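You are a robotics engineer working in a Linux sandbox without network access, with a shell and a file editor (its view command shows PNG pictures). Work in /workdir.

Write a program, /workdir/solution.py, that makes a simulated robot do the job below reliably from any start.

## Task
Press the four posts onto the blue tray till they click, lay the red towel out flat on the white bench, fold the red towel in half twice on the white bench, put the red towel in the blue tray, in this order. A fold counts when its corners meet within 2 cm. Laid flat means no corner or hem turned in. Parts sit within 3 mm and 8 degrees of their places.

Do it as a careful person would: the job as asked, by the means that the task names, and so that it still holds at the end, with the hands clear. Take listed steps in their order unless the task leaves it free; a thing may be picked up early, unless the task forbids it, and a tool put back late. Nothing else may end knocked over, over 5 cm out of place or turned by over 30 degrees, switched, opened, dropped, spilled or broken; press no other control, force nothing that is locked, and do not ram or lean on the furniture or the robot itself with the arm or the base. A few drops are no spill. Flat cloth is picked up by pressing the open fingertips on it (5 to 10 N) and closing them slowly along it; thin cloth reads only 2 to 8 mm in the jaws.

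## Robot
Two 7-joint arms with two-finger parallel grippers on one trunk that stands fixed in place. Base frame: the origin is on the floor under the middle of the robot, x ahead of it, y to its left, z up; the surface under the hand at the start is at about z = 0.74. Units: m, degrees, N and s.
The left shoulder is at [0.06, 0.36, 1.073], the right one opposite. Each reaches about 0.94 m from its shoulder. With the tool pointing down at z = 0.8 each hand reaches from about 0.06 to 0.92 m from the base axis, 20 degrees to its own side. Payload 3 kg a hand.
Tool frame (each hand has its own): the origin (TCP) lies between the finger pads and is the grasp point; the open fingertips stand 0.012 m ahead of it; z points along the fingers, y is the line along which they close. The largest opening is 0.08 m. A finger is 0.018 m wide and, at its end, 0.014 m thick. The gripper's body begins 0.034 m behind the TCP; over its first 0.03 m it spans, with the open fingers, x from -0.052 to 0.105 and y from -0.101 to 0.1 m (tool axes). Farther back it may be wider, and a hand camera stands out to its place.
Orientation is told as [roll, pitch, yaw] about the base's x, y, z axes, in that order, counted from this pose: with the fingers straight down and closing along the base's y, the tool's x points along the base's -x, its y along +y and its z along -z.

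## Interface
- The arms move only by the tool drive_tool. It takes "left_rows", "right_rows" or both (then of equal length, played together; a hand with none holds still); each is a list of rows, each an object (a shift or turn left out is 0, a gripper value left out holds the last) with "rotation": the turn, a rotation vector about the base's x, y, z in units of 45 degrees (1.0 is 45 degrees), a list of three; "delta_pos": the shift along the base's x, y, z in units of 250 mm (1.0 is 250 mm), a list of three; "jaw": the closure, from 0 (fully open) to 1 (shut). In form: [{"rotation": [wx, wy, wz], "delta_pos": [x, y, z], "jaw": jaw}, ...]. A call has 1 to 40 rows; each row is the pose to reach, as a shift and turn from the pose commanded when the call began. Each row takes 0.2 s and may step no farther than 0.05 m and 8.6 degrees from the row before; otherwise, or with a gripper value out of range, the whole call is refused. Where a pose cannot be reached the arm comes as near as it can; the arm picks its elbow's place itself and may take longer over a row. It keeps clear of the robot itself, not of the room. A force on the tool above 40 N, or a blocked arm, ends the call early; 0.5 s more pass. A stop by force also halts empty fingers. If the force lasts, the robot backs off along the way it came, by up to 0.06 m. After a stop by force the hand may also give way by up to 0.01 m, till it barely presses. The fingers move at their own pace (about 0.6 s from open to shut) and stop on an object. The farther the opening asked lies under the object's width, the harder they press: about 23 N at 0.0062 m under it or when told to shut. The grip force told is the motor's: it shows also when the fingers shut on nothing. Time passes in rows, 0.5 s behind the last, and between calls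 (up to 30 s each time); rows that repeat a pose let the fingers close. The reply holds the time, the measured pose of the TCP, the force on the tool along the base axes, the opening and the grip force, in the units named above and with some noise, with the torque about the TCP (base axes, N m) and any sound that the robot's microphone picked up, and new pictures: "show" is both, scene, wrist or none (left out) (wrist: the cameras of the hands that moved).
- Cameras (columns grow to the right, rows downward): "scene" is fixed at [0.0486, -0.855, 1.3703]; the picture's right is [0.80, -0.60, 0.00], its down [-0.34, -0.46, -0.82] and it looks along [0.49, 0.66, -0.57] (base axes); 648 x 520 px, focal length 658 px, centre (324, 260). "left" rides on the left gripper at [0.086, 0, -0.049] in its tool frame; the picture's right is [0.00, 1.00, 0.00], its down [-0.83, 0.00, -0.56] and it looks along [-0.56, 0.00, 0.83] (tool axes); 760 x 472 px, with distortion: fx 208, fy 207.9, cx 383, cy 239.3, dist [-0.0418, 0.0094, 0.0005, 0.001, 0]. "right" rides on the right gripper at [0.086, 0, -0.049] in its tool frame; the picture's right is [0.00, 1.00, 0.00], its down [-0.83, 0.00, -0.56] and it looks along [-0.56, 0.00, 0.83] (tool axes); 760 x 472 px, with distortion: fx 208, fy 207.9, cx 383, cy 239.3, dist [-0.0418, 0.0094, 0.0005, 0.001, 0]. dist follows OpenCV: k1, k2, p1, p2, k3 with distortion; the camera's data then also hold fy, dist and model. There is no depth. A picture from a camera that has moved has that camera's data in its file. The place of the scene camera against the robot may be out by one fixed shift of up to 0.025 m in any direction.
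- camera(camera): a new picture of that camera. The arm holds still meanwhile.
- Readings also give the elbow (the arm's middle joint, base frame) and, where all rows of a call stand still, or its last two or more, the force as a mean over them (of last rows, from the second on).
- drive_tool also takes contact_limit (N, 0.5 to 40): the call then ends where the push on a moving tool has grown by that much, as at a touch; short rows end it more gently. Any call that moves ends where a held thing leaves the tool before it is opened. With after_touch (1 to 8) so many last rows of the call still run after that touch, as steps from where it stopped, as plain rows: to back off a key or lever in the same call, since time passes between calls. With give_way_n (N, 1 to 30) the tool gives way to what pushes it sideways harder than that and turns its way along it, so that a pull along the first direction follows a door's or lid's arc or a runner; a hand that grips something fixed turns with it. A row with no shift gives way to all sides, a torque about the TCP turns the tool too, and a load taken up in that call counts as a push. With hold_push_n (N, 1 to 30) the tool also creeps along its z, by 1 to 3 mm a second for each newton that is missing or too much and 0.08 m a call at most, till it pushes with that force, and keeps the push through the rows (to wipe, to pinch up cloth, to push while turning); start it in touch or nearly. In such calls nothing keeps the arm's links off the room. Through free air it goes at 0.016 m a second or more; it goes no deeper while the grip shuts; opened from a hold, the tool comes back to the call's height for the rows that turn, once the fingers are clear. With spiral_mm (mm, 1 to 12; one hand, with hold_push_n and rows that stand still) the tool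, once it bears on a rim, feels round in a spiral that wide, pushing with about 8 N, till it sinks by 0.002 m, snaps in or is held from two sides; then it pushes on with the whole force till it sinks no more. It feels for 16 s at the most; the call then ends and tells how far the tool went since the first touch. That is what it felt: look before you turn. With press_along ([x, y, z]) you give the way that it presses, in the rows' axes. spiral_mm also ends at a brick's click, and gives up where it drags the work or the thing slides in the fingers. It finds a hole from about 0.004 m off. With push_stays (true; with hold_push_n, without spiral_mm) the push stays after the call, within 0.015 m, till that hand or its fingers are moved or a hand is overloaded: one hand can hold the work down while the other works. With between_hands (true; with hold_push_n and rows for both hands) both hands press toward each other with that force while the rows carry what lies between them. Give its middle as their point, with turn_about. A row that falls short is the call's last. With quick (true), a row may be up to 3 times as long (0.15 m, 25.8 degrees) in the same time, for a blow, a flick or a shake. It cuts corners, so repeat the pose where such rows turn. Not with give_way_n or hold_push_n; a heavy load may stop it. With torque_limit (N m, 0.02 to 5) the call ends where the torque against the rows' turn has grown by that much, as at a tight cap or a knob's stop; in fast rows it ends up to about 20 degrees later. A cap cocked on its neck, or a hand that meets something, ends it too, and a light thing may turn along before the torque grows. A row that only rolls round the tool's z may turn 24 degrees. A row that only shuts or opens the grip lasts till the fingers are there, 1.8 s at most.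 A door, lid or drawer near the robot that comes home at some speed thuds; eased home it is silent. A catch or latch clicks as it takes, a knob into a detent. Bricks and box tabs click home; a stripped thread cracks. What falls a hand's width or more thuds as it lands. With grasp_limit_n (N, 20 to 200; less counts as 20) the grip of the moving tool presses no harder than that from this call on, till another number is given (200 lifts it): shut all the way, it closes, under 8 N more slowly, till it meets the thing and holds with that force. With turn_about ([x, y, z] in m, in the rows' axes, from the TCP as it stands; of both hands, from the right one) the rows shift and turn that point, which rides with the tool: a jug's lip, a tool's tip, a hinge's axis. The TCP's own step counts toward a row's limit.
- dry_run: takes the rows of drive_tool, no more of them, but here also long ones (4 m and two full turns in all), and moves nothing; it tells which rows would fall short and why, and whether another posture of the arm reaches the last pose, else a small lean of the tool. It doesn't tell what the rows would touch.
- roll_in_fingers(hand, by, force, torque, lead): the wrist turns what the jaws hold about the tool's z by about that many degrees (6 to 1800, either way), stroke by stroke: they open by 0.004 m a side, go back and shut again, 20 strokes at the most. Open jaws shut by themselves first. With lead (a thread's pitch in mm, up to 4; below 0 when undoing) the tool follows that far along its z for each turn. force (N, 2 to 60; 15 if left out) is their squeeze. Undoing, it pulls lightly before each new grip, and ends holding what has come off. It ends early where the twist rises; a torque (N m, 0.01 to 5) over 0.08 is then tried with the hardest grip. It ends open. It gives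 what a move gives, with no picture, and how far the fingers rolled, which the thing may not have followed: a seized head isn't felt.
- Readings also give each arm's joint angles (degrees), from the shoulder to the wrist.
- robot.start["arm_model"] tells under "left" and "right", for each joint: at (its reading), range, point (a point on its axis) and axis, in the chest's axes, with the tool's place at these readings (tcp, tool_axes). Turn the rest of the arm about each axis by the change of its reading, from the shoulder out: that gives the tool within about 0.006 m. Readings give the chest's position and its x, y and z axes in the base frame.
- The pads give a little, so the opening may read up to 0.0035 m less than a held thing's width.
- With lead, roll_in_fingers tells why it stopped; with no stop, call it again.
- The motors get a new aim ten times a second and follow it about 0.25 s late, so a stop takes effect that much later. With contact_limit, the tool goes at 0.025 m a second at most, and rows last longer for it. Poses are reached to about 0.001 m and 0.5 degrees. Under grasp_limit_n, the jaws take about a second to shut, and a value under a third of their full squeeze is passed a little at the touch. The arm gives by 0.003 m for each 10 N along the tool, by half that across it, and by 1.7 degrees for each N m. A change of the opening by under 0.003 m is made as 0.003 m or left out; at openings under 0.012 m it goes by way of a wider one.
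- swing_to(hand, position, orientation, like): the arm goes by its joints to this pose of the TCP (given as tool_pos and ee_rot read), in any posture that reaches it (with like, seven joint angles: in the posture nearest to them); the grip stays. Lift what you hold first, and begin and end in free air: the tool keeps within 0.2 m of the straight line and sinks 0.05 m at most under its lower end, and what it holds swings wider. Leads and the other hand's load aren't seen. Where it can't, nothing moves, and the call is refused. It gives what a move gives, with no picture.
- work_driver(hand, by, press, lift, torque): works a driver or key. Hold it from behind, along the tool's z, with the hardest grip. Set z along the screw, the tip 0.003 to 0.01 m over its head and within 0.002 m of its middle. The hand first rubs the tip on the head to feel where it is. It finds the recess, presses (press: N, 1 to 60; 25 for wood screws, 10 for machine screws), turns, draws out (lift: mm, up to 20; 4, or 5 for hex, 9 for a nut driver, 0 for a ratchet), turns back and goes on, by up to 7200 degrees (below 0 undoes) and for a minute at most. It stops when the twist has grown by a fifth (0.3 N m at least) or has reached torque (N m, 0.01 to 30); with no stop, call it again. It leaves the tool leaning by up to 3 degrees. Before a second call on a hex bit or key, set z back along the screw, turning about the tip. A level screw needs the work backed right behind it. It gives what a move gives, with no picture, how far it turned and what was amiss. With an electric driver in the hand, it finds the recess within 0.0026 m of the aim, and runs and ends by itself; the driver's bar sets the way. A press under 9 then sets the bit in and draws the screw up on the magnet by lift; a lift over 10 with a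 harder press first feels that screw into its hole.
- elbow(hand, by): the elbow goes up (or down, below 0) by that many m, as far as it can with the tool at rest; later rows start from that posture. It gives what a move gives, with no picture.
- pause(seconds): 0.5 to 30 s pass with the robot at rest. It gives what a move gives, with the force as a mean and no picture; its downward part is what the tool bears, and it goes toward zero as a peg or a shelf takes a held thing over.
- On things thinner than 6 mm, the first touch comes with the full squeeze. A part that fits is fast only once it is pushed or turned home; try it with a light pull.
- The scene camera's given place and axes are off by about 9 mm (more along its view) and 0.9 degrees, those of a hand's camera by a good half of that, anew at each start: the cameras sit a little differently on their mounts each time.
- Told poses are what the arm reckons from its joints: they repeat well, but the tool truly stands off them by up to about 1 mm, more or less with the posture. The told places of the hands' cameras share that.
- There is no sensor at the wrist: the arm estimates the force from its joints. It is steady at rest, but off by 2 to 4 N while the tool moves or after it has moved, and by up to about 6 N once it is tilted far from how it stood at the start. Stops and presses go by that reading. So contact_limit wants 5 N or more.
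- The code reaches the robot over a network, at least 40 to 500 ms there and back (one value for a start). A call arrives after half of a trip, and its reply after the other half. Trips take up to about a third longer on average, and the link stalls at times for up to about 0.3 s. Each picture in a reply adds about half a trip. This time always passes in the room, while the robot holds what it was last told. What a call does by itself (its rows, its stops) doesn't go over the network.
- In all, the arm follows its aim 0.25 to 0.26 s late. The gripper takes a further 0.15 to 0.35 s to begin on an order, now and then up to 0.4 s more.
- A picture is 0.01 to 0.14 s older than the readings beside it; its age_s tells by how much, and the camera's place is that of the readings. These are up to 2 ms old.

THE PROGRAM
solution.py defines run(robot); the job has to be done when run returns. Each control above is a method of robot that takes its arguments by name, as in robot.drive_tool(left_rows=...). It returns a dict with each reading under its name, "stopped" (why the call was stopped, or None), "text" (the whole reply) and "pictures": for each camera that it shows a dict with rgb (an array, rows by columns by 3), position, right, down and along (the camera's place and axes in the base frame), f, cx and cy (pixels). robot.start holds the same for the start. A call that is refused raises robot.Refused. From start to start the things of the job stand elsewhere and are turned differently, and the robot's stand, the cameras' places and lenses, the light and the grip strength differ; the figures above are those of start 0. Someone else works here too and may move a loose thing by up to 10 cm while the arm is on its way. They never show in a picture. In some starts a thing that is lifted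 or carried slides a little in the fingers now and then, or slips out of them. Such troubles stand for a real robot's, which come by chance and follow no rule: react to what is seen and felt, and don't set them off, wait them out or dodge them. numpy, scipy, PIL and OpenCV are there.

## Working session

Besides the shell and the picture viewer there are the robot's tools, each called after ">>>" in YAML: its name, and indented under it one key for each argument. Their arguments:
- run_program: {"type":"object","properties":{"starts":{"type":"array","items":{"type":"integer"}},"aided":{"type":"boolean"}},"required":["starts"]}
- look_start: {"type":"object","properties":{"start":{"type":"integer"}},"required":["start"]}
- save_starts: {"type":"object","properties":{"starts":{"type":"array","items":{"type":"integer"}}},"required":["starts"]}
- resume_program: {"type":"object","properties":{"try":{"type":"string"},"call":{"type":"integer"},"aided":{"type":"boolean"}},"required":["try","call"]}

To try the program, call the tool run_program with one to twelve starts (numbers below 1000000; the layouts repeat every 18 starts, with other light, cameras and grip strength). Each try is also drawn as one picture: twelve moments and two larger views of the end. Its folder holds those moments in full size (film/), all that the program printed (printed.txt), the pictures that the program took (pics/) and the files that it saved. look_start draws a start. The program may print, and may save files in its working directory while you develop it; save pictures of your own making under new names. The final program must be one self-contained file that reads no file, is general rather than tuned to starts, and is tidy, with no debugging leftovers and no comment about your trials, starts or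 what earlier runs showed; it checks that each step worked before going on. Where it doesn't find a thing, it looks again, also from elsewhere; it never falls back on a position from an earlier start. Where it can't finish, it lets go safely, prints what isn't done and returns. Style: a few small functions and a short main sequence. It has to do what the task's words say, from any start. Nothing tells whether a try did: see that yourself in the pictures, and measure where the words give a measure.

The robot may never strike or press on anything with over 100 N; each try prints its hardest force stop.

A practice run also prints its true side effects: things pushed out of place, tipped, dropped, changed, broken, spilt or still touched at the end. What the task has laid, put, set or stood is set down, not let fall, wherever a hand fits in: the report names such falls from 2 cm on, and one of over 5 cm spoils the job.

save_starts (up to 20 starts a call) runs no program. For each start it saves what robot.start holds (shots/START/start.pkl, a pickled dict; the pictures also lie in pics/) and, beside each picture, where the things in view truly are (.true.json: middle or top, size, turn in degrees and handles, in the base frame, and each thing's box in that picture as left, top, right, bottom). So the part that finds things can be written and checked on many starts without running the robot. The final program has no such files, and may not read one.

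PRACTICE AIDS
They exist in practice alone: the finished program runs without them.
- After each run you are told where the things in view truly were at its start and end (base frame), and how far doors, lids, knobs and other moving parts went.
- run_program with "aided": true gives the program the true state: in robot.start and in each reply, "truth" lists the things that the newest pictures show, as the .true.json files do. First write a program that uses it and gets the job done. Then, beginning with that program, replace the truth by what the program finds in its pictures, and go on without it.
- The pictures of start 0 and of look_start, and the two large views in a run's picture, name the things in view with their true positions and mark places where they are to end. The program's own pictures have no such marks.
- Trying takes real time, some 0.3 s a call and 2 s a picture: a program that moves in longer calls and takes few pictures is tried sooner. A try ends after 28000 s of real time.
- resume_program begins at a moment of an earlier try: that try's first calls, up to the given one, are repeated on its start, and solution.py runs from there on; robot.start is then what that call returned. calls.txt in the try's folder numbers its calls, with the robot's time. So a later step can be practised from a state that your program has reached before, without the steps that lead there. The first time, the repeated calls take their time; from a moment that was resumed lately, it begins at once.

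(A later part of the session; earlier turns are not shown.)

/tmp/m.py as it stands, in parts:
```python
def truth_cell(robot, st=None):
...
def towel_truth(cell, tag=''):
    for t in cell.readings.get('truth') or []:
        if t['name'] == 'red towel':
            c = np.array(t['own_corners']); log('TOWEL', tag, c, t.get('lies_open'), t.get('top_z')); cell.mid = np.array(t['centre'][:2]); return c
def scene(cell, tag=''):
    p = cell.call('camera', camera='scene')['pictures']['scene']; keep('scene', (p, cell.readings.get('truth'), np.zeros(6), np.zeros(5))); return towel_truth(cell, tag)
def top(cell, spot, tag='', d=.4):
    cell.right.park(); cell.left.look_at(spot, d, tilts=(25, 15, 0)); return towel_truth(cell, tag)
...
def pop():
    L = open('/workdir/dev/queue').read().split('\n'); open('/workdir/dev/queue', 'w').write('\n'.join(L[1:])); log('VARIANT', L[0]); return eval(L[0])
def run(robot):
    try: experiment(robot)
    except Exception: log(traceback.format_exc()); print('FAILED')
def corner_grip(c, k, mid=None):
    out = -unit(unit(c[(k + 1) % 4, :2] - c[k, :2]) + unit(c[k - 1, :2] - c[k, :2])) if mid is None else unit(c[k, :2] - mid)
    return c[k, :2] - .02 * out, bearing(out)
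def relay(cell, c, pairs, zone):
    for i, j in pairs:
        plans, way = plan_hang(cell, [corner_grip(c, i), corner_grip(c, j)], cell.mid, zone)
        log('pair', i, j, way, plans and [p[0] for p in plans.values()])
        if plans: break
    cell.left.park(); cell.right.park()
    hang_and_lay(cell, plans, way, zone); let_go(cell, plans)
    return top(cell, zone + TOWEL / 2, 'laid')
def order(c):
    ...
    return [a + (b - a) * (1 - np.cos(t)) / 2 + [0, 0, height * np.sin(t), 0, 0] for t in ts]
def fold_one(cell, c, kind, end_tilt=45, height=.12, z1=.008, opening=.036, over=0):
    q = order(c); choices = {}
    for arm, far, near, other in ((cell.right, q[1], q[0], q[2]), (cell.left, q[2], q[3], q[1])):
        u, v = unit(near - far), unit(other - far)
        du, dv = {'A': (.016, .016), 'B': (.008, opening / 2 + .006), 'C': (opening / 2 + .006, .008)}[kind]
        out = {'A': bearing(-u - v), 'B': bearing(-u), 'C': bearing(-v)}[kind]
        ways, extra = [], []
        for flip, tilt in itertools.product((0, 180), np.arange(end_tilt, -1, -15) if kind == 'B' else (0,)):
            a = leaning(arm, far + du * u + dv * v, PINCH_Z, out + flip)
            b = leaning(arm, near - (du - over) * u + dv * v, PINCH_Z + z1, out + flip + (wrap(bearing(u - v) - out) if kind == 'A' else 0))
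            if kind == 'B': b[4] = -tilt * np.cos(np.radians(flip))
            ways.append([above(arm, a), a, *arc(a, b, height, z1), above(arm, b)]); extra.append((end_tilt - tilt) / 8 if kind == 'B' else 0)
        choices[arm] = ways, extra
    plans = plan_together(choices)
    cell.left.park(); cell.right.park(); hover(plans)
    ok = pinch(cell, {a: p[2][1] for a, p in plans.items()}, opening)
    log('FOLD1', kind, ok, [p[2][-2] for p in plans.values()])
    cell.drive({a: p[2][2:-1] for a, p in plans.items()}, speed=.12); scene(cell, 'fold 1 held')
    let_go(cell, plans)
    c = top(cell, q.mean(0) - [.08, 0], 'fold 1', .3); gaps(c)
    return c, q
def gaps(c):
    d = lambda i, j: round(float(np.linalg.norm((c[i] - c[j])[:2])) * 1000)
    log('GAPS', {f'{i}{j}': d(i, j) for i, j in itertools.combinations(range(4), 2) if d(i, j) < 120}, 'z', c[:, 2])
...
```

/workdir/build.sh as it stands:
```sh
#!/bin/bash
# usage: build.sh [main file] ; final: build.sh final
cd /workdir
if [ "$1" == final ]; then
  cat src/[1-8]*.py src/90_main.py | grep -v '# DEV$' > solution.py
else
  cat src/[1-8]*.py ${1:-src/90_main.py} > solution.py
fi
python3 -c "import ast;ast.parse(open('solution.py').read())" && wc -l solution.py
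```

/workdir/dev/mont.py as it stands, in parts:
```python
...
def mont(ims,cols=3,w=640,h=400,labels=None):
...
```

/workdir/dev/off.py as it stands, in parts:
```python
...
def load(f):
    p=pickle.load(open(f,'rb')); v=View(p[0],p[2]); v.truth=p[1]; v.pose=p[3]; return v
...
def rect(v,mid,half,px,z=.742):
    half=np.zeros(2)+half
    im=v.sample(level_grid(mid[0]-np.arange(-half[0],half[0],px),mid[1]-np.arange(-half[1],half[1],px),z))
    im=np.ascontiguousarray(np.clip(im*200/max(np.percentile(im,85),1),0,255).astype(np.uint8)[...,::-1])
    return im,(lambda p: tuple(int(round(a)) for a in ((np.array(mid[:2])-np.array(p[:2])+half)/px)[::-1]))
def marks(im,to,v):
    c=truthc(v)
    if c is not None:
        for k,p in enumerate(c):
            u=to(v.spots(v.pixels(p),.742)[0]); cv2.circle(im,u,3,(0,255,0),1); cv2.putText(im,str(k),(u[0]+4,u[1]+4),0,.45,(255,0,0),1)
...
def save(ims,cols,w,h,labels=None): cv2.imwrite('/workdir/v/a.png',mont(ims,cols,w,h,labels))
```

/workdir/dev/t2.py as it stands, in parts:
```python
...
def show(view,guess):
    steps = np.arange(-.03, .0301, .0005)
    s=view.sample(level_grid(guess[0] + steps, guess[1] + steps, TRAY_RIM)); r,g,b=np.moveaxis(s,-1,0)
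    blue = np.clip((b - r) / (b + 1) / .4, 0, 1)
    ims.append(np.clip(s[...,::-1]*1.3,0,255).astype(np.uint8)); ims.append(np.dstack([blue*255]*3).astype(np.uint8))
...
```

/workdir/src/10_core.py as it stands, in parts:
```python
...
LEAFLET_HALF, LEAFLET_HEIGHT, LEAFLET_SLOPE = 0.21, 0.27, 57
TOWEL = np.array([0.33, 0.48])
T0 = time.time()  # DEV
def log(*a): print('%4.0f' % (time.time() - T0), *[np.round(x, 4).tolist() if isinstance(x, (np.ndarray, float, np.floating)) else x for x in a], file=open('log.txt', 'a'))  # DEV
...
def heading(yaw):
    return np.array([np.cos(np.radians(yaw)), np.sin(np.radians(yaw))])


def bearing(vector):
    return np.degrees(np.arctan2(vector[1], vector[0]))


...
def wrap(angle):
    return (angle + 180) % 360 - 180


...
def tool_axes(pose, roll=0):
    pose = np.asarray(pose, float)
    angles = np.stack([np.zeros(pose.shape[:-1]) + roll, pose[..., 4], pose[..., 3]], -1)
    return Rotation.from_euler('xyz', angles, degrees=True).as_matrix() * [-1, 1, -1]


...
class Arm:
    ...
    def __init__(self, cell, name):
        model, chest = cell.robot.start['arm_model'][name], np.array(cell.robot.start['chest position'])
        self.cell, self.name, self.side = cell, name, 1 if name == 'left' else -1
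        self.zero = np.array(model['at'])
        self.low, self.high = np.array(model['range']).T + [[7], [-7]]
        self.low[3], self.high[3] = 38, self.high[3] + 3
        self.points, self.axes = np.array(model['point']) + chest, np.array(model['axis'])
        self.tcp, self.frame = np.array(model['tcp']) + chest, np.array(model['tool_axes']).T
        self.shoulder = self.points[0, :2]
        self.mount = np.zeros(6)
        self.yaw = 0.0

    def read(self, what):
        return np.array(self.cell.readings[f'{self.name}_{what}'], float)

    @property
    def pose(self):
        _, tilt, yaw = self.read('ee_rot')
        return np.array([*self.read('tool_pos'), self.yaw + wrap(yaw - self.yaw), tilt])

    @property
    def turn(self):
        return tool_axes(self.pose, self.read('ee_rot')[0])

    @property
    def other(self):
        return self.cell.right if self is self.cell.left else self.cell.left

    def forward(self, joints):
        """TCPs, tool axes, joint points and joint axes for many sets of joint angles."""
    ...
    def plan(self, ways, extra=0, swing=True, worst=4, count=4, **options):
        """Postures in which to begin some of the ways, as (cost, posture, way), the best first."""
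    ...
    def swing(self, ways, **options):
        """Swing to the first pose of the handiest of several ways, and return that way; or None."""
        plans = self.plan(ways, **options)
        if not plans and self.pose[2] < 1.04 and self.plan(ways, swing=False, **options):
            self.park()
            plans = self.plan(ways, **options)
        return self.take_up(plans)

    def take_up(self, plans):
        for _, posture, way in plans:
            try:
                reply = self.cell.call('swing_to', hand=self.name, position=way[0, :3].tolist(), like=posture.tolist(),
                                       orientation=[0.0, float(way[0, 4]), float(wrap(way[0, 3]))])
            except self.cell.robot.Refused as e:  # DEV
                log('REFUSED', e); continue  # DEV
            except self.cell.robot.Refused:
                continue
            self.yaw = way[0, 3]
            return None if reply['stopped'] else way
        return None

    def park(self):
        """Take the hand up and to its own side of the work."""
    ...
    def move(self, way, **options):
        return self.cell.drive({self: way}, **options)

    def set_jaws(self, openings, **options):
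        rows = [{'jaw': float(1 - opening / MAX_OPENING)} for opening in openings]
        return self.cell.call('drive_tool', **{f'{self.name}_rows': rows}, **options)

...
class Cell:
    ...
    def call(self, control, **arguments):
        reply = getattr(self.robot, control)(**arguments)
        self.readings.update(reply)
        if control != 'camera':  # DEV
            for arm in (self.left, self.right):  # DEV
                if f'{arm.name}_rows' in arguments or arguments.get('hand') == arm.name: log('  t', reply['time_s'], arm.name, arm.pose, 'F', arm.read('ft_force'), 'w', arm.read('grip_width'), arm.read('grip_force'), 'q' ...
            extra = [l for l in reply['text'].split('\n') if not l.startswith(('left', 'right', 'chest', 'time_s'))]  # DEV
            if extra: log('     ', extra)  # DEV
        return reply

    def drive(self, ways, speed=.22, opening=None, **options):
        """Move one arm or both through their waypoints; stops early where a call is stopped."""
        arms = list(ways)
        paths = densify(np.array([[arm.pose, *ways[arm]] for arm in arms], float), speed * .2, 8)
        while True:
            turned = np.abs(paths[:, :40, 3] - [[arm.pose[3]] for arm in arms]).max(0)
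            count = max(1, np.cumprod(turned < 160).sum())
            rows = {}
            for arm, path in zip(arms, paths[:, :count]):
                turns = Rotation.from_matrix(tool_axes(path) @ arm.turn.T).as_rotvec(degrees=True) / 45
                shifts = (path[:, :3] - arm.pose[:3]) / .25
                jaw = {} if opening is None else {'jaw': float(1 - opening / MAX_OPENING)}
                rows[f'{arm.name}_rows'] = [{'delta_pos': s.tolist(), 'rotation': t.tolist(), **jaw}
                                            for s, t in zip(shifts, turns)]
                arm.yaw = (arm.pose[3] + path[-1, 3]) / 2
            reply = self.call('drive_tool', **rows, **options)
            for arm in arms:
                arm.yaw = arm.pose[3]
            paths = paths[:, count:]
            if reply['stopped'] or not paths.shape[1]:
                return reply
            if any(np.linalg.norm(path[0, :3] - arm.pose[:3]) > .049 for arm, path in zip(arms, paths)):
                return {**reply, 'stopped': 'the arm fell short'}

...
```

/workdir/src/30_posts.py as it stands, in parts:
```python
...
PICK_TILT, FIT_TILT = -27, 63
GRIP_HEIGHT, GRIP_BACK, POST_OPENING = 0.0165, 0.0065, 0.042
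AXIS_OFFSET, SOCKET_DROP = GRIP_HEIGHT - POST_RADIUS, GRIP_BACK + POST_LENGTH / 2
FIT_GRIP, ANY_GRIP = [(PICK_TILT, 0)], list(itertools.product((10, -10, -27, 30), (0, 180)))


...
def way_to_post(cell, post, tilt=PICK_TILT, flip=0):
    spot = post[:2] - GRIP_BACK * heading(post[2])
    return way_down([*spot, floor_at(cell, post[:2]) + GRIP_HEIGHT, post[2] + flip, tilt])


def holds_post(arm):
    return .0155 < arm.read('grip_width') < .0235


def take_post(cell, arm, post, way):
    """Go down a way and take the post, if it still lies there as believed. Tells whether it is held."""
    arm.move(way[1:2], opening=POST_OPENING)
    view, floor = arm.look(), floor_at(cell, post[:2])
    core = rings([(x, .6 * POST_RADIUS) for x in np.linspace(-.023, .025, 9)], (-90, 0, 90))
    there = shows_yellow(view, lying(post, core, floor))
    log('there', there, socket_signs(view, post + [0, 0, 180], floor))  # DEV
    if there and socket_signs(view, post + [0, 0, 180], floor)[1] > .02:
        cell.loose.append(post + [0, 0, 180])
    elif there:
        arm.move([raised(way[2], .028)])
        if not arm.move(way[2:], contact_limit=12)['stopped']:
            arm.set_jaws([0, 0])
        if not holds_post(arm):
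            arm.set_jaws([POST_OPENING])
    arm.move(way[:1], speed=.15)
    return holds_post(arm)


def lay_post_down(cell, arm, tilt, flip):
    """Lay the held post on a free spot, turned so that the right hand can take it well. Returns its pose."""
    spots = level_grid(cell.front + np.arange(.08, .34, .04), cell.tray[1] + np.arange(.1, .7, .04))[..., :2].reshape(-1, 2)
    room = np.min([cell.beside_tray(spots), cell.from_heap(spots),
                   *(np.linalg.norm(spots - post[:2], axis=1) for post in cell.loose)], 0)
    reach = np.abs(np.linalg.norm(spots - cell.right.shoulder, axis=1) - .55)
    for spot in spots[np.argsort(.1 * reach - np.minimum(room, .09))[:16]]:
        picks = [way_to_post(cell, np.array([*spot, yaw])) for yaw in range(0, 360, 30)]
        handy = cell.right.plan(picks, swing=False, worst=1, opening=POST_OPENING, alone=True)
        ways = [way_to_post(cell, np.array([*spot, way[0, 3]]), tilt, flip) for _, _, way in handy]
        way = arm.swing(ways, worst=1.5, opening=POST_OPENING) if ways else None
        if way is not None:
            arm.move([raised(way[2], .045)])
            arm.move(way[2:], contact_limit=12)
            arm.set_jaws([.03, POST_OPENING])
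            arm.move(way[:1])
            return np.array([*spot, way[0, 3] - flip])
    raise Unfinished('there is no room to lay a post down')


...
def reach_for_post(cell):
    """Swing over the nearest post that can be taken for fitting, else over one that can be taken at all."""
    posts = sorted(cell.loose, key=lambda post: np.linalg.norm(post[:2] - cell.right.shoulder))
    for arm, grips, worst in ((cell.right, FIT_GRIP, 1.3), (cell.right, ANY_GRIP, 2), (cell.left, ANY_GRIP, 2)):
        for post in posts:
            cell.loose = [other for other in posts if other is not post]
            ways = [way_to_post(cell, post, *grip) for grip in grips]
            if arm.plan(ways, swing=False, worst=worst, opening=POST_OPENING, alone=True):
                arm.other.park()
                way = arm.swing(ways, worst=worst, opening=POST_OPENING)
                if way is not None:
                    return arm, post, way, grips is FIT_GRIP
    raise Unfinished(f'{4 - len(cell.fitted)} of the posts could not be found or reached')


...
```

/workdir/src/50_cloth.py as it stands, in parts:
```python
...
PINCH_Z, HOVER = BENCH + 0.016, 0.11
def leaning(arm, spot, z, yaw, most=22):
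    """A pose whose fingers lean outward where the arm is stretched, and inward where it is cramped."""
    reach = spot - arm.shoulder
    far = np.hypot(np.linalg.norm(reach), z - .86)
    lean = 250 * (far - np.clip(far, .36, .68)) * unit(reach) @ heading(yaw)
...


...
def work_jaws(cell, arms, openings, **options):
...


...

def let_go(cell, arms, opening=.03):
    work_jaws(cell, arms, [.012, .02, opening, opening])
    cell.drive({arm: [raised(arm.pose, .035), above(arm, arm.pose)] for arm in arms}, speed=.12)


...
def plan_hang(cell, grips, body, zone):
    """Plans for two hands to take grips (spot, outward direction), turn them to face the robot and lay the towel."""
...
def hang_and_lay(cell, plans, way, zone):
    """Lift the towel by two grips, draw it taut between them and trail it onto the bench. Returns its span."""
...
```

View /workdir/v/a.png

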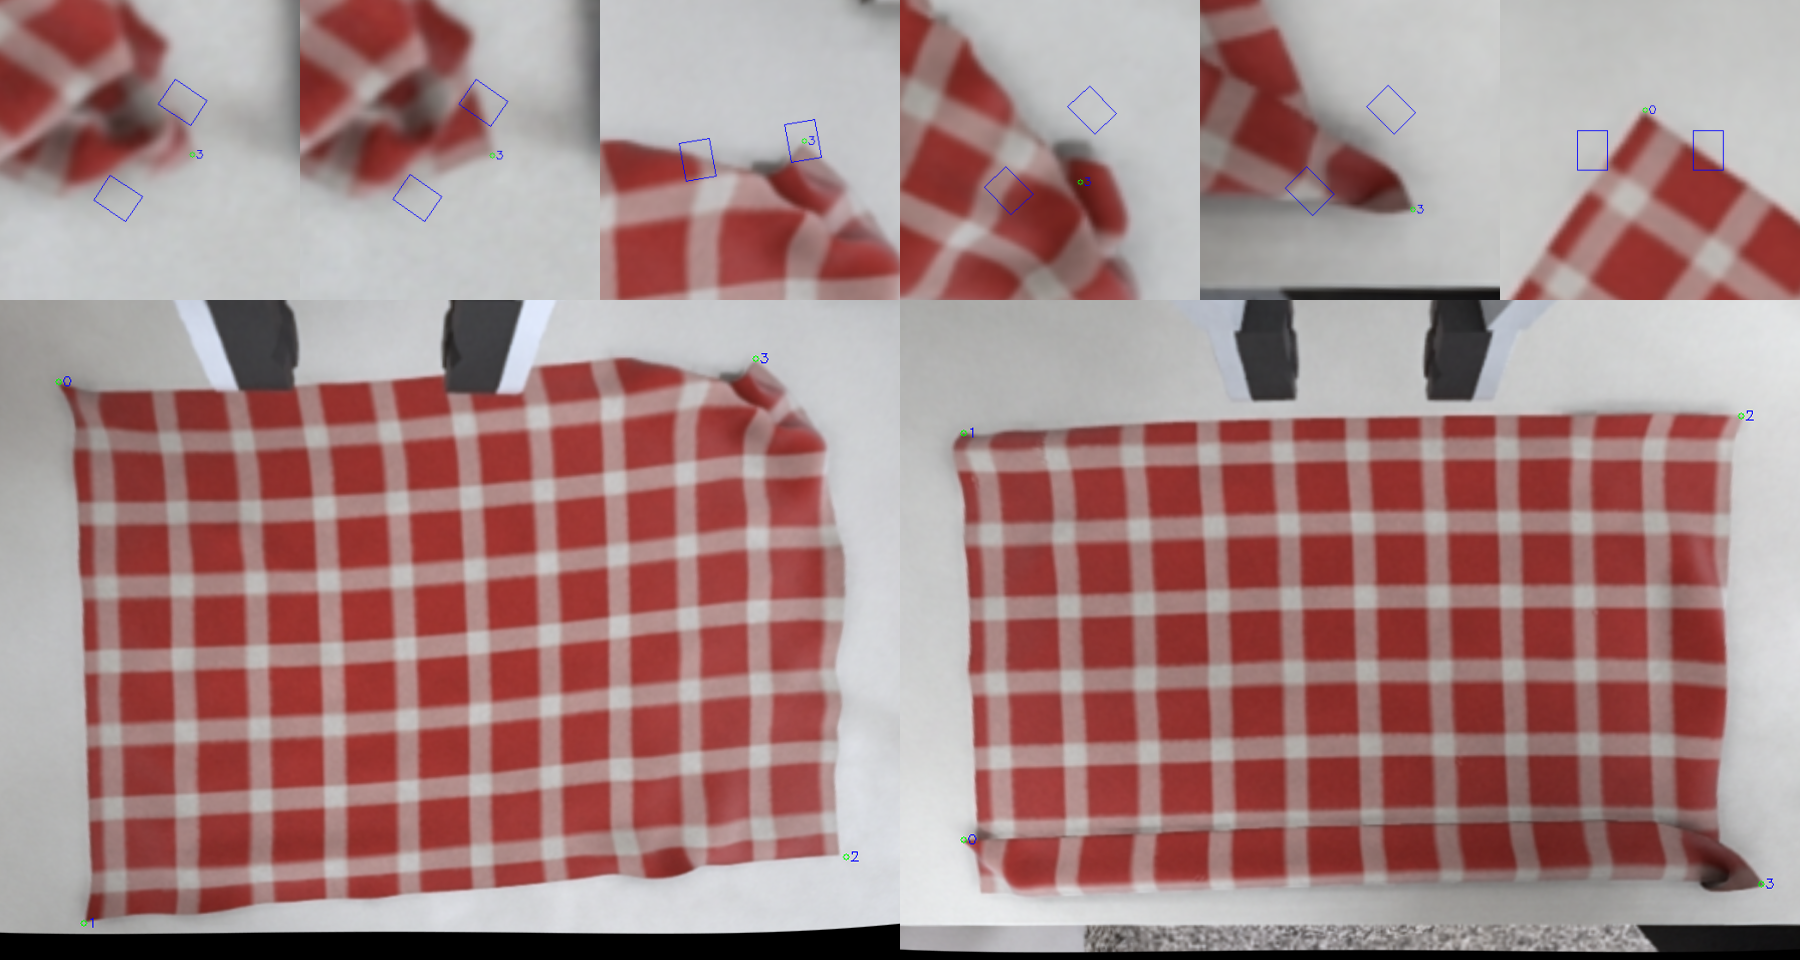

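```bash
cd /workdir && python3 - <<'E'
s=open('/workdir/src/10_core.py').read()
s=s.replace("TOWEL = np.array([0.33, 0.48])","TOWEL = np.array([0.35, 0.5])")
s=s.replace("self.low[3], self.high[3] = 38, self.high[3] + 3\n","self.low[3], self.high[3], self.low[5] = 38, self.high[3] + 3, -8\n")
s=s.replace("        self.yaw = 0.0\n","        self.yaw, self.aim = 0.0, None\n")
s=s.replace('''    @property
    def turn(self):
        return tool_axes(self.pose, self.read('ee_rot')[0])
''','''    @property
    def origin(self):
        """The place and the tool axes that rows count from: those last commanded if known, else those measured."""
        if self.aim is not None and np.linalg.norm((self.aim - self.pose)[:3]) < .005:
            return self.aim[:3], tool_axes(self.aim)
        return self.pose[:3], tool_axes(self.pose, self.read('ee_rot')[0])
''')
s=s.replace('''            self.yaw = way[0, 3]
            return None if reply['stopped'] else way
''','''            self.yaw, self.aim = way[0, 3], None if reply['stopped'] else way[0]
            return None if reply['stopped'] else way
''')
s=s.replace('''        self.readings.update(reply)
''','''        self.readings.update(reply)
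        if reply.get('stopped') or 'hold_push_n' in arguments:
            self.left.aim = self.right.aim = None
''')
s=s.replace('''                turns = Rotation.from_matrix(tool_axes(path) @ arm.turn.T).as_rotvec(degrees=True) / 45
                shifts = (path[:, :3] - arm.pose[:3]) / .25
''','''                place, axes = arm.origin
                turns = Rotation.from_matrix(tool_axes(path) @ axes.T).as_rotvec(degrees=True) / 45
                shifts = (path[:, :3] - place) / .25
''')
s=s.replace('''                arm.yaw = (arm.pose[3] + path[-1, 3]) / 2
''','''                arm.yaw, arm.aim = (arm.pose[3] + path[-1, 3]) / 2, None if arm.aim is None else path[-1]
''')
s=s.replace('''        plans = self.plan(ways, **options)
        if not plans and self.pose[2] < 1.04 and self.plan(ways, swing=False, **options):
            self.park()
            plans = self.plan(ways, **options)
        return self.take_up(plans)
''','''        way = self.take_up(self.plan(ways, **options))
        if way is None and self.pose[2] < 1.04 and self.plan(ways, swing=False, **options):
            self.park()
            way = self.take_up(self.plan(ways, **options))
        return way
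''')
open('/workdir/src/10_core.py','w').write(s)
s=open('/workdir/src/30_posts.py').read()
s=s.replace('''FIT_GRIP, ANY_GRIP = [(PICK_TILT, 0)], list(itertools.product((10, -10, -27, 30), (0, 180)))
''','''# Grips are (tilt, turn from the post's axis); a post that is hemmed in is taken by its ends.
FIT_GRIP, ANY_GRIP = [(PICK_TILT, 0)], list(itertools.product((10, -10, -27, 30), (0, 180)))
END_GRIP = list(itertools.product((0, 20, -20), (90, -90)))
''')
s=s.replace('''    spot = post[:2] - GRIP_BACK * heading(post[2])
''','''    spot = post[:2] - GRIP_BACK * heading(post[2]) * abs(heading(flip)[0])
''')
s=s.replace('''def holds_post(arm):
    return .0155 < arm.read('grip_width') < .0235
''','''def opening_for(flip):
    return POST_OPENING if abs(heading(flip)[0]) > .5 else .074


def holds_post(arm):
    return arm.read('grip_force') > 5 and arm.read('grip_width') > .0155
''')
s=s.replace('''    arm.move(way[1:2], opening=POST_OPENING)
''','''    opening = opening_for(way[0, 3] - post[2])
    arm.move(way[1:2], opening=opening)
''')
s=s.replace('''            arm.set_jaws([POST_OPENING])
''','''            arm.set_jaws([opening])
''')
s=s.replace("way = arm.swing(ways, worst=1.5, opening=POST_OPENING) if ways else None","way = arm.swing(ways, worst=1.5, opening=opening_for(flip)) if ways else None")
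s=s.replace("arm.set_jaws([.03, POST_OPENING])","arm.set_jaws([opening_for(flip) - .012, opening_for(flip)])")
s=s.replace('''    for arm, grips, worst in ((cell.right, FIT_GRIP, 1.3), (cell.right, ANY_GRIP, 2), (cell.left, ANY_GRIP, 2)):
''','''    for grips, arm in [(FIT_GRIP, cell.right), *itertools.product((ANY_GRIP, END_GRIP), (cell.right, cell.left))]:
        options = {'worst': 1.3 if grips is FIT_GRIP else 2.5, 'opening': opening_for(grips[0][1])}
''')
s=s.replace("if arm.plan(ways, swing=False, worst=worst, opening=POST_OPENING, alone=True):","if arm.plan(ways, swing=False, alone=True, **options):")
s=s.replace("way = arm.swing(ways, worst=worst, opening=POST_OPENING)","way = arm.swing(ways, **options)")
open('/workdir/src/30_posts.py','w').write(s)
s=open('/workdir/src/50_cloth.py').read()
s=s.replace('''def let_go(cell, arms, opening=.03):
    work_jaws(cell, arms, [.012, .02, opening, opening])
''','''def let_go(cell, arms, opening=.03, push=None):
    if push:
        work_jaws(cell, arms, [0] * 5 + [*np.linspace(.012, opening, 6), opening], hold_push_n=push)
    else:
        work_jaws(cell, arms, [.012, .02, opening, opening])
''')
open('/workdir/src/50_cloth.py','w').write(s)
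E
grep -n "\.turn\b" src/*.py; grep -n "kept 28" runs/010_start1/log.txt; awk '$2>288 && $2<293' runs/010_start1/calls.txt; grep -B3 "kept 28" runs/010_start1/log.txt | cut -c1-80; grep "^ *[0-9]* tray" runs/010_start1/log.txt
cat > dev/x3.py <<'E'
def setup(robot):
    cell = truth_cell(robot, 1); cell.fitted = [0, 1, 2, 3]; cell.leaflet = np.array([.82, -.18, 1]); return cell
def experiment(robot):
    cell = setup(robot); zone = np.array([.42, -.01]); c = scene(cell)
    plans, way = plan_hang(cell, [corner_grip(c, 2), corner_grip(c, 1)], cell.mid, zone); log('way', way)
    cell.left.park(); hang_and_lay(cell, plans, way, zone); let_go(cell, plans, .036, push=3)
    c = top(cell, zone + TOWEL / 2, 'laid', .3)
E
cat dev/x_base.py dev/x_fold.py dev/x3.py > /tmp/m.py; ./build.sh /tmp/m.py
```

```text
245: 818 kept 28 left
146 289.6 s swing_to
147 292.1 s swing_to
 815 TOWEL laid [[0.731, 0.514, 0.75], [0.381, 0.498, 0.75], [0.418, -0.005, 0.7
 815 plan left 45 39 39 39 0.0829 q [-9.0, 31.0, 17.0, 96.0, -6.0, 80.0, 9.0]
 816   t 282.9 left [0.6394, 0.3053, 0.9286, -0.1, 25.2] F [0.9, 0.6, -0.6] w 0.
 818 kept 28 left
   6 tray [0.6339, -0.2278, 268.1698] leaflet [0.8324, -0.1858, 2.5372]
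  51 tray [0.6303, -0.2274, 268.3891] leaflet [0.8248, -0.1855, 2.3957]
1076 solution.py
```

```bash
cd /workdir && awk '$2>281 && $2<286' runs/010_start1/calls.txt
```

```text
141 281.4 s swing_to
142 281.5 s camera
143 282.9 s swing_to
144 283.0 s camera
145 285.5 s swing_to
```

>>> resume_program:
  try: "010_start1"
  call: 144
  aided: true

```text
start 1: the program ran to its end; ended at 326 s after 17 calls; force stops 0; side effects: none; picture: runs/011_start1/film.png
truly, at the start (base frame, m): blue tray middle [0.63, -0.227, 0.755], turned 88.0 degrees; yellow post middle [0.491, 0.0, 0.75], turned -133.0 degrees; yellow post middle [0.749, 0.073, 0.75], turned 139.0 degrees; yellow post middle [0.622, 0.064, 0.75], turned -41.0 degrees; yellow post middle [0.4, -0.058, 0.75], turned 81.0 degrees; red towel middle [0.621, 0.287, 0.761], its own corners [[0.538, 0.173, 0.741], [0.605, 0.211, 0.742], [0.756, 0.262, 0.741], [0.588, 0.446, 0.741]], 24% lying open; white bench top [0.693, 0.17, 0.74], turned 90.0 degrees; towel tray top [0.63, -0.227, 0.745], turned 88.0 degrees; leaflet middle [0.914, -0.182, 0.873], turned -89.0 degrees
truly, at the end (base frame, m): blue tray middle [0.631, -0.226, 0.755], turned 88.0 degrees; yellow post middle [0.782, -0.344, 0.784], turned -139.0 degrees; yellow post middle [0.474, -0.336, 0.784], turned 48.0 degrees; yellow post middle [0.48, -0.108, 0.784], turned 119.0 degrees; yellow post middle [0.788, -0.116, 0.784], turned 138.0 degrees; red towel middle [0.595, 0.249, 0.741], its own corners [[0.762, 0.512, 0.747], [0.416, 0.498, 0.745], [0.423, -0.009, 0.749], [0.772, 0.007, 0.741]], 97% lying open; white bench top [0.693, 0.17, 0.74], turned 90.0 degrees; towel tray top [0.631, -0.226, 0.745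], turned 88.0 degrees
```

```bash
cd /workdir; grep -v plan runs/011_start1/log.txt | sed 's/ q .*//' | cut -c1-150 | tail -22; cat > /tmp/a.py <<'E'
exec(open('/workdir/dev/off.py').read())
v=load(sorted(glob.glob('/workdir/runs/011_start1/*left.pkl'))[-1]); im,to=rect(v,(.59,.25),(.22,.3),.00067); marks(im,to,v)
cv2.imwrite('/workdir/v/a.png',mont([im,v.picture['rgb'][...,::-1].copy()],2,900,660))
E
python3 /tmp/a.py; tail -2 runs/011_start1/calls.txt
```

```text
 643   t 292.4 right [0.4305, 0.0104, 0.7616, 52.0, 0.0] F [-0.6, -0.1, 0.5] w 0.04 0.1
 663   t 297.6 left [0.3957, 0.4847, 0.7542, 318.3, 0.0] F [0.7, -0.9, 1.8] w 0.0018 36.9
 663   t 297.6 right [0.431, 0.0121, 0.7537, 52.0, -0.1] F [-2.3, -0.8, 9.9] w 0.0022 37.1
 672   t 299.8 left [0.5803, 0.4715, 0.9978, 314.4, 0.2] F [0.3, 0.3, -1.5] w 0.0018 36.7
 672   t 299.8 right [0.5791, 0.0046, 0.9974, 48.5, 0.1] F [-0.3, -0.6, -0.2] w 0.0022 36.6
 680   t 301.9 left [0.5803, 0.4952, 0.9976, 314.4, 0.0] F [1.3, -3.0, -0.8] w 0.0018 37.3
 680       ["stopped in row 7 (left hand): the force on the tool changed by as much as was asked; the commanded pose now lies on the row's line, as fa
 680 span 0.4782
 693   t 304.7 left [0.8449, 0.4889, 1.1164, 314.3, -22.4] F [-1.1, -0.9, -2.8] w 0.0018 36.9
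 693   t 304.7 right [0.8462, 0.0069, 1.1167, 47.5, -51.8] F [-1.1, 0.7, -0.5] w 0.0022 36.9
 694 kept 2 scene
 694 TOWEL hung [[0.839, 0.48, 0.778], [0.833, 0.501, 1.106], [0.84, -0.001, 1.099], [0.855, -0.015, 0.815]] 0.14 1.132
 719   t 310.5 left [0.4373, 0.4844, 0.7585, 314.2, -0.2] F [0.2, -2.0, -1.7] w 0.0018 37.3
 719   t 310.5 right [0.4363, 0.0072, 0.7583, 48.2, 0.0] F [-0.2, -0.4, 1.1] w 0.0022 36.6
 751   t 318.7 left [0.4376, 0.4854, 0.754, 314.3, 0.0] F [0.9, -1.3, 2.4] w 0.0356 0.1
 751   t 318.7 right [0.4366, 0.0065, 0.7541, 48.2, -0.1] F [-0.1, -0.6, 3.3] w 0.0364 0.0
 756   t 320.5 left [0.4389, 0.4856, 0.8629, 314.3, -0.1] F [1.0, -1.8, -0.7] w 0.036 0.1
 756   t 320.5 right [0.4359, 0.0064, 0.8634, 48.2, -0.1] F [-0.6, 0.0, 0.6] w 0.0364 0.1
 758   t 322.4 right [0.4205, -0.2772, 1.0496, 0.1, 14.9] F [0.1, 1.2, -0.4] w 0.0364 0.0
 764   t 325.5 left [0.6729, 0.2401, 0.9578, 359.9, 25.0] F [0.2, -0.9, -2.5] w 0.036 0.1
 765 kept 3 left
 765 TOWEL laid [[0.762, 0.512, 0.747], [0.416, 0.498, 0.745], [0.423, -0.009, 0.749], [0.772, 0.007, 0.741]] 0.97 0.752
160 325.5 s swing_to
161 325.6 s camera
```

View /workdir/v/a.png

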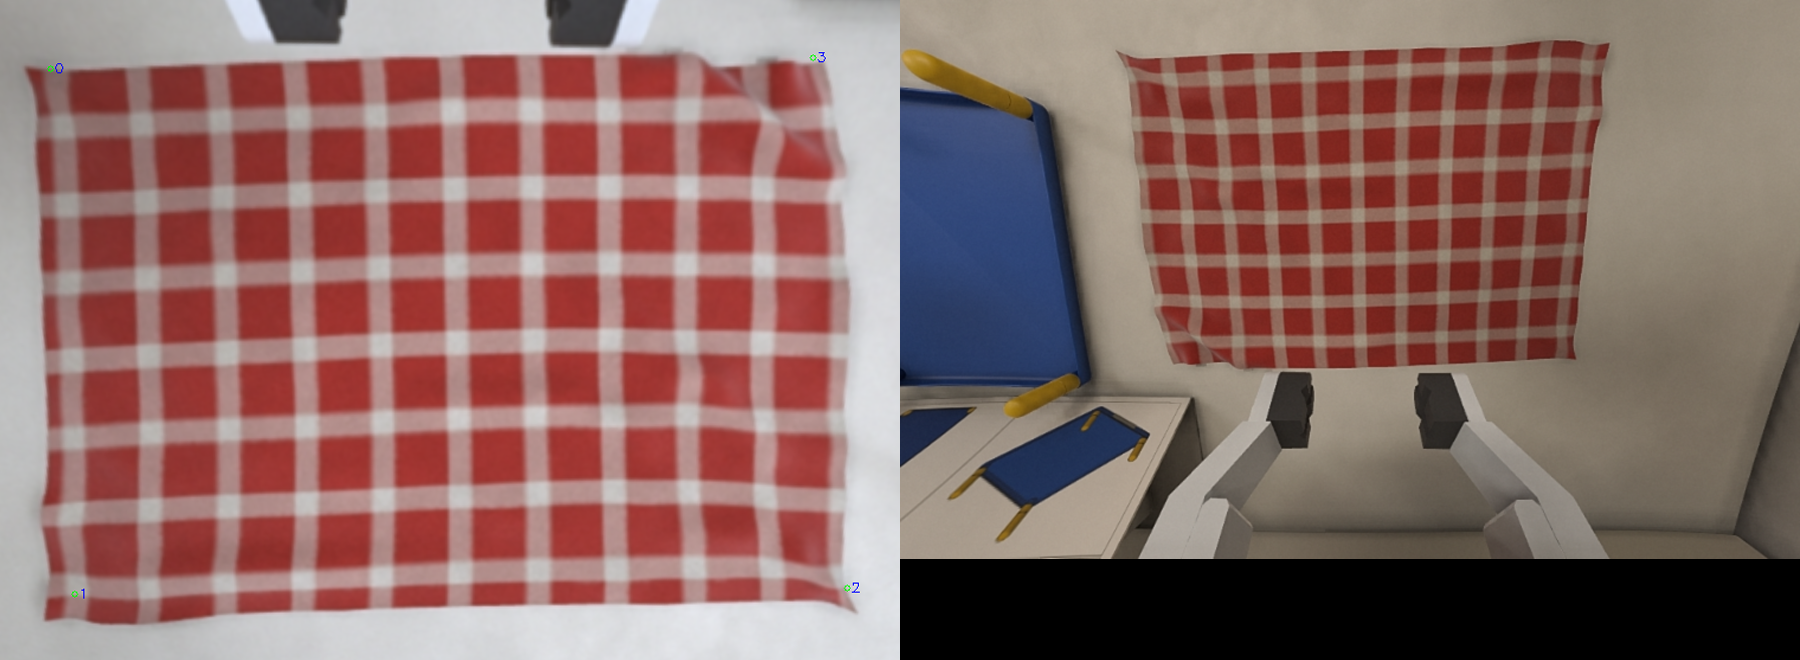

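```bash
cd /workdir && grep calibrated runs/010_start{1,2,11}/log.txt | cut -c1-170; cat > dev/x3.py <<'E'
def setup(robot):
    cell = truth_cell(robot, 1); cell.fitted = [0, 1, 2, 3]; cell.leaflet = np.array([.825, -.185, 2])
    cell.left.mount = pickle.load(open('/workdir/runs/010_start1/p028_left.pkl', 'rb'))[2]; cell.right.mount = pickle.load(open('/workdir/runs/010_start1/p019_right.pkl', 'rb'))[2]
    return cell
def experiment(robot):
    cell = setup(robot); v = pop(); c = towel_truth(cell)
    c, q = fold_one(cell, c, **v)
E
python3 - <<'E'
s=open('/workdir/dev/x_fold.py').read()
s=s.replace("def fold_one(cell, c, kind, end_tilt=45, height=.12, z1=.008, opening=.036, over=0):","def fold_one(cell, c, kind, end_tilt=45, height=.125, z1=.008, opening=.036, over=0, rim=.008, push=None):")
s=s.replace("'B': (.008, opening / 2 + .006), 'C': (opening / 2 + .006, .008)}","'B': (rim, opening / 2 + .006), 'C': (opening / 2 + .006, rim)}")
s=s.replace("""    let_go(cell, plans)
    c = top(cell, q.mean(0) - [.08, 0], 'fold 1', .3); gaps(c)""","""    let_go(cell, plans, push=push)
    c = top(cell, q.mean(0) - [.08, 0], 'fold 1', .27); gaps(c)""")
open('/workdir/dev/x_fold.py','w').write(s)
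E
cat dev/x_base.py dev/x_fold.py dev/x3.py > /tmp/m.py; ./build.sh /tmp/m.py
cat > dev/queue <<'E'
dict(kind='C', rim=.01)
dict(kind='A', opening=.036)
dict(kind='B', rim=.01)
dict(kind='C', rim=.014, opening=.026)
E
```

```text
runs/010_start1/log.txt:  46 calibrated [-0.004, 0.0009, 0.0146, -0.0119, 0.0018, -0.0016, -0.0013, -0.0016, 0.0064, -0.0015, 0.0033, -0.0015] [7, 8, 8, 8] [[0.75, 0.0736
runs/010_start2/log.txt:  41 calibrated [0.0027, 0.0019, -0.0051, -0.0031, 0.003, -0.0018, 0.0007, 0.0073, -0.0049, 0.0051, 0.0102, -0.001] [6, 4, 6, 6] [[0.3141, 0.2228,
runs/010_start11/log.txt:  53 calibrated [0.0021, -0.0007, 0.0033, 0.0024, -0.0009, 0.0006, 0.0011, 0.0009, -0.0045, 0.0011, 0.0025, 0.0062] [5, 8, 6, 8] [[0.7437, 0.1144
1076 solution.py
```

>>> resume_program:
  try: "011_start1"
  call: 161
  aided: true

```text
start 1: the program ran to its end; ended at 360 s after 13 calls; force stops 0; side effects: none; picture: runs/012_start1/film.png
truly, at the start (base frame, m): blue tray middle [0.63, -0.227, 0.755], turned 88.0 degrees; yellow post middle [0.491, 0.0, 0.75], turned -133.0 degrees; yellow post middle [0.749, 0.073, 0.75], turned 139.0 degrees; yellow post middle [0.622, 0.064, 0.75], turned -41.0 degrees; yellow post middle [0.4, -0.058, 0.75], turned 81.0 degrees; red towel middle [0.621, 0.287, 0.761], its own corners [[0.538, 0.173, 0.741], [0.605, 0.211, 0.742], [0.756, 0.262, 0.741], [0.588, 0.446, 0.741]], 24% lying open; white bench top [0.693, 0.17, 0.74], turned 90.0 degrees; towel tray top [0.63, -0.227, 0.745], turned 88.0 degrees; leaflet middle [0.914, -0.182, 0.873], turned -89.0 degrees
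truly, at the end (base frame, m): blue tray middle [0.631, -0.226, 0.755], turned 88.0 degrees; yellow post middle [0.782, -0.344, 0.784], turned -139.0 degrees; yellow post middle [0.474, -0.336, 0.784], turned 48.0 degrees; yellow post middle [0.48, -0.108, 0.784], turned 119.0 degrees; yellow post middle [0.788, -0.116, 0.784], turned 138.0 degrees; red towel middle [0.497, 0.241, 0.744], its own corners [[0.47, 0.495, 0.751], [0.431, 0.498, 0.741], [0.436, -0.014, 0.745], [0.474, -0.01, 0.744]], 43% lying open; white bench top [0.693, 0.17, 0.74], turned 90.0 degrees; towel tray top [0.631, -0.226, 0.745], turned 88.0 degrees
```

>>> resume_program:
  try: "011_start1"
  call: 161
  aided: true

```text
start 1: the program ran to its end; ended at 357 s after 13 calls; force stops 0; side effects: none; picture: runs/013_start1/film.png
truly, at the start (base frame, m): blue tray middle [0.63, -0.227, 0.755], turned 88.0 degrees; yellow post middle [0.491, 0.0, 0.75], turned -133.0 degrees; yellow post middle [0.749, 0.073, 0.75], turned 139.0 degrees; yellow post middle [0.622, 0.064, 0.75], turned -41.0 degrees; yellow post middle [0.4, -0.058, 0.75], turned 81.0 degrees; red towel middle [0.621, 0.287, 0.761], its own corners [[0.538, 0.173, 0.741], [0.605, 0.211, 0.742], [0.756, 0.262, 0.741], [0.588, 0.446, 0.741]], 24% lying open; white bench top [0.693, 0.17, 0.74], turned 90.0 degrees; towel tray top [0.63, -0.227, 0.745], turned 88.0 degrees; leaflet middle [0.914, -0.182, 0.873], turned -89.0 degrees
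truly, at the end (base frame, m): blue tray middle [0.631, -0.226, 0.755], turned 88.0 degrees; yellow post middle [0.782, -0.344, 0.784], turned -139.0 degrees; yellow post middle [0.474, -0.336, 0.784], turned 48.0 degrees; yellow post middle [0.48, -0.108, 0.784], turned 119.0 degrees; yellow post middle [0.788, -0.116, 0.784], turned 138.0 degrees; red towel middle [0.552, 0.287, 0.746], its own corners [[0.42, 0.499, 0.753], [0.419, 0.503, 0.745], [0.47, -0.007, 0.744], [0.783, 0.159, 0.741]], 65% lying open; white bench top [0.693, 0.17, 0.74], turned 90.0 degrees; towel tray top [0.631, -0.226, 0.745], turned 88.0 degrees
```

>>> resume_program:
  try: "011_start1"
  call: 161
  aided: true

```text
start 1: the program ran to its end; ended at 360 s after 13 calls; force stops 0; side effects: none; picture: runs/014_start1/film.png
truly, at the start (base frame, m): blue tray middle [0.63, -0.227, 0.755], turned 88.0 degrees; yellow post middle [0.491, 0.0, 0.75], turned -133.0 degrees; yellow post middle [0.749, 0.073, 0.75], turned 139.0 degrees; yellow post middle [0.622, 0.064, 0.75], turned -41.0 degrees; yellow post middle [0.4, -0.058, 0.75], turned 81.0 degrees; red towel middle [0.621, 0.287, 0.761], its own corners [[0.538, 0.173, 0.741], [0.605, 0.211, 0.742], [0.756, 0.262, 0.741], [0.588, 0.446, 0.741]], 24% lying open; white bench top [0.693, 0.17, 0.74], turned 90.0 degrees; towel tray top [0.63, -0.227, 0.745], turned 88.0 degrees; leaflet middle [0.914, -0.182, 0.873], turned -89.0 degrees
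truly, at the end (base frame, m): blue tray middle [0.631, -0.226, 0.755], turned 88.0 degrees; yellow post middle [0.782, -0.344, 0.784], turned -139.0 degrees; yellow post middle [0.474, -0.336, 0.784], turned 48.0 degrees; yellow post middle [0.48, -0.108, 0.784], turned 119.0 degrees; yellow post middle [0.788, -0.116, 0.784], turned 138.0 degrees; red towel middle [0.482, 0.246, 0.743], its own corners [[0.453, 0.484, 0.753], [0.411, 0.501, 0.742], [0.423, -0.007, 0.742], [0.451, -0.006, 0.744]], 45% lying open; white bench top [0.693, 0.17, 0.74], turned 90.0 degrees; towel tray top [0.631, -0.226, 0.745], turned 88.0 degrees
```

```bash
cd /workdir; cat > dev/show.py <<'E'
exec(open('/workdir/dev/off.py').read())
import subprocess
# usage: show.py cx cy hx hy px cols run...
cx,cy,hx,hy,px=map(float,sys.argv[1:6]); cols=int(sys.argv[6]); ims=[]; L=[]
for r in sys.argv[7:]:
    if r.endswith('.pkl'): fs=[r]
    else:
        d=glob.glob(f'/workdir/runs/{r}*')[0]; fs=sorted(glob.glob(d+'/*left.pkl'))[-1:]
        print(subprocess.run(f"grep -h 'VARIANT\\|GAPS\\|FOLD\\|TOWEL\\|Error\\|CARRY' {d}/log.txt | sed 's/.array.*//' | cut -c1-160 | tail -n +1",shell=True,capture_output=True,text=True).stdout)
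    for f in fs:
        v=load(f); im,to=rect(v,(cx,cy),(hx,hy),px); marks(im,to,v); ims.append(im); L.append(f[-26:-4])
save(ims,cols,ims[0].shape[1],ims[0].shape[0],L)
E
python3 dev/show.py .5 .24 .12 .3 .0006 1 012 013 014
```

```text
 118 VARIANT dict(kind='C', rim=.01)
 118 TOWEL  [[0.762, 0.512, 0.747], [0.416, 0.498, 0.745], [0.423, -0.009, 0.749], [0.772, 0.007, 0.741]] 0.97 0.752
 153 FOLD1 C True 
 184 TOWEL fold 1 held [[0.454, 0.5, 0.744], [0.424, 0.492, 0.741], [0.435, -0.015, 0.741], [0.462, -0.007, 0.743]] 0.43 0.765
 245 TOWEL fold 1 [[0.47, 0.495, 0.751], [0.431, 0.498, 0.741], [0.436, -0.014, 0.745], [0.474, -0.01, 0.744]] 0.43 0.766
 245 GAPS {'01': 39, '23': 38} z [0.751, 0.741, 0.745, 0.744]

   1 VARIANT dict(kind='A', opening=.036)
   1 TOWEL  [[0.762, 0.512, 0.747], [0.416, 0.498, 0.745], [0.423, -0.009, 0.749], [0.772, 0.007, 0.741]] 0.97 0.752
  54 FOLD1 A False 
  92 TOWEL fold 1 held [[0.416, 0.498, 0.755], [0.42, 0.503, 0.745], [0.47, -0.007, 0.744], [0.783, 0.159, 0.741]] 0.65 0.777
 111 TOWEL fold 1 [[0.42, 0.499, 0.753], [0.419, 0.503, 0.745], [0.47, -0.007, 0.744], [0.783, 0.159, 0.741]] 0.65 0.778
 111 GAPS {'01': 4} z [0.753, 0.745, 0.744, 0.741]

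   1 VARIANT dict(kind='B', rim=.01)
   1 TOWEL  [[0.762, 0.512, 0.747], [0.416, 0.498, 0.745], [0.423, -0.009, 0.749], [0.772, 0.007, 0.741]] 0.97 0.752
  40 FOLD1 B True 
  68 TOWEL fold 1 held [[0.448, 0.487, 0.754], [0.413, 0.503, 0.741], [0.425, -0.008, 0.741], [0.45, 0.004, 0.744]] 0.45 0.755
  96 TOWEL fold 1 [[0.453, 0.484, 0.753], [0.411, 0.501, 0.742], [0.423, -0.007, 0.742], [0.451, -0.006, 0.744]] 0.45 0.76
  96 GAPS {'01': 45, '23': 28} z [0.753, 0.742, 0.742, 0.744]
```

View /workdir/v/a.png

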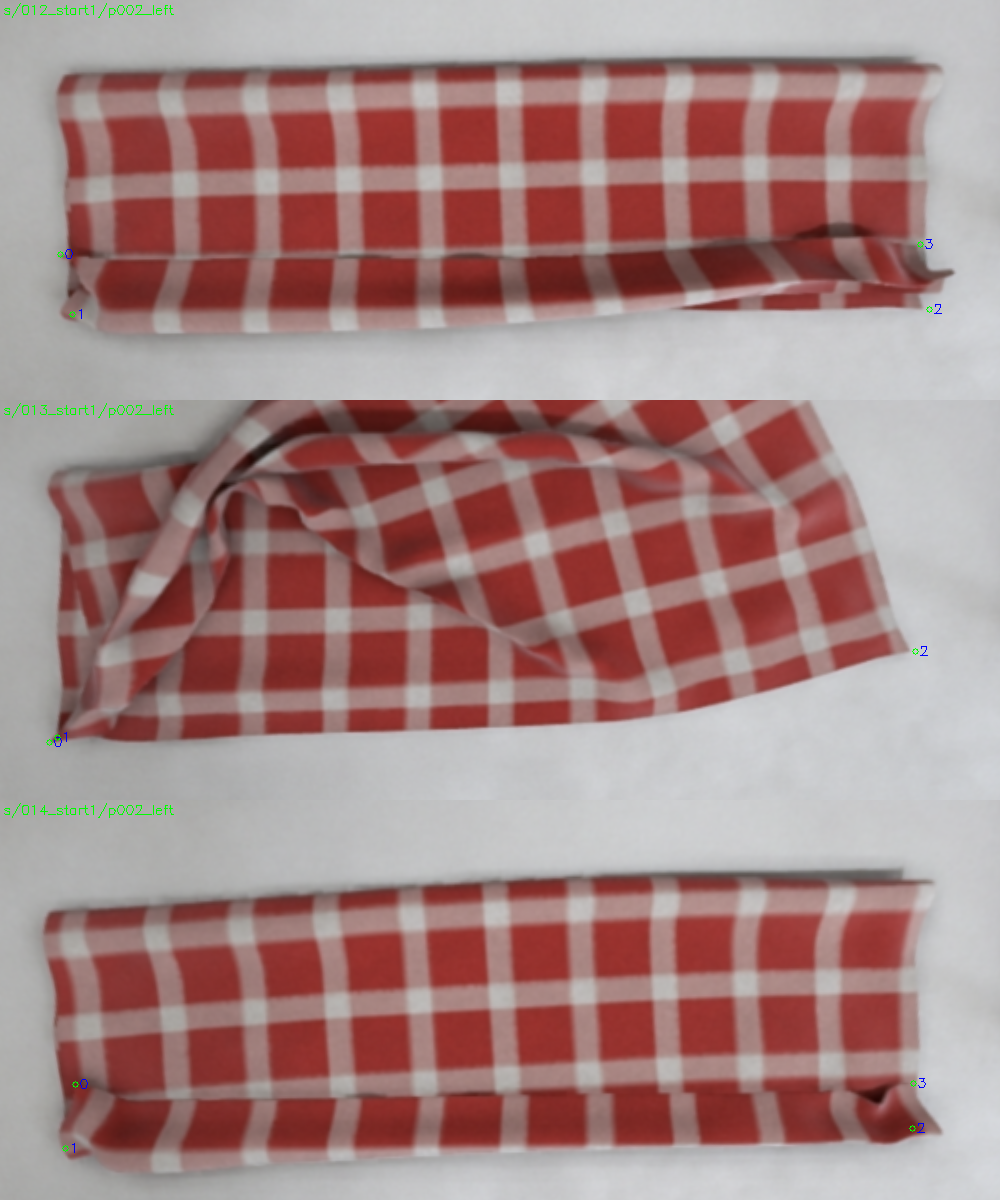

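```bash
cd /workdir && grep -B3 "FOLD1" runs/013_start1/log.txt | cut -c1-120 | head -3; python3 - <<'E'
s=open('/workdir/dev/x_fold.py').read()
s=s.replace("rim=.008, push=None):","rim=.008, push=None, inset=.02, turn=1, spread=0):")
s=s.replace("{'A': (.016, .016),","{'A': (inset, inset),")
s=s.replace("b = leaning(arm, near - (du - over) * u + dv * v, PINCH_Z + z1, out + flip + (wrap(bearing(u - v) - out) if kind == 'A' else 0))","b = leaning(arm, near - (du - over) * u + (dv - spread) * v, PINCH_Z + z1, out + flip + (turn * wrap(bearing(u - v) - out) if kind == 'A' else 0))")
open('/workdir/dev/x_fold.py','w').write(s)
E
cat dev/x_base.py dev/x_fold.py dev/x3.py > /tmp/m.py; ./build.sh /tmp/m.py
cat > dev/queue <<'E'
dict(kind='A', inset=.02, opening=.036)
dict(kind='A', inset=.018, opening=.028, turn=.55, over=.008)
dict(kind='A', inset=.02, opening=.036, turn=1.3, height=.15, spread=.003)
E
```

```text
  21   t 337.9 right [0.7558, 0.0218, 0.761, 137.0, 9.4] F [-1.4, -0.6, 0.2] w 0.0364 0.0 q [34.0, 72.0, -7.0, 50.0, -3.
  54   t 343.3 left [0.7485, 0.4953, 0.7543, 226.6, 5.6] F [-0.8, -2.1, 7.6] w 0.0022 36.9 q [-22.0, 52.0, 12.0, 90.0, -
  54   t 343.3 right [0.7578, 0.022, 0.7553, 137.1, 9.6] F [-1.0, -0.3, 7.5] w 0.0 27.3 q [34.0, 74.0, -7.0, 48.0, -3.0,
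1076 solution.py
```

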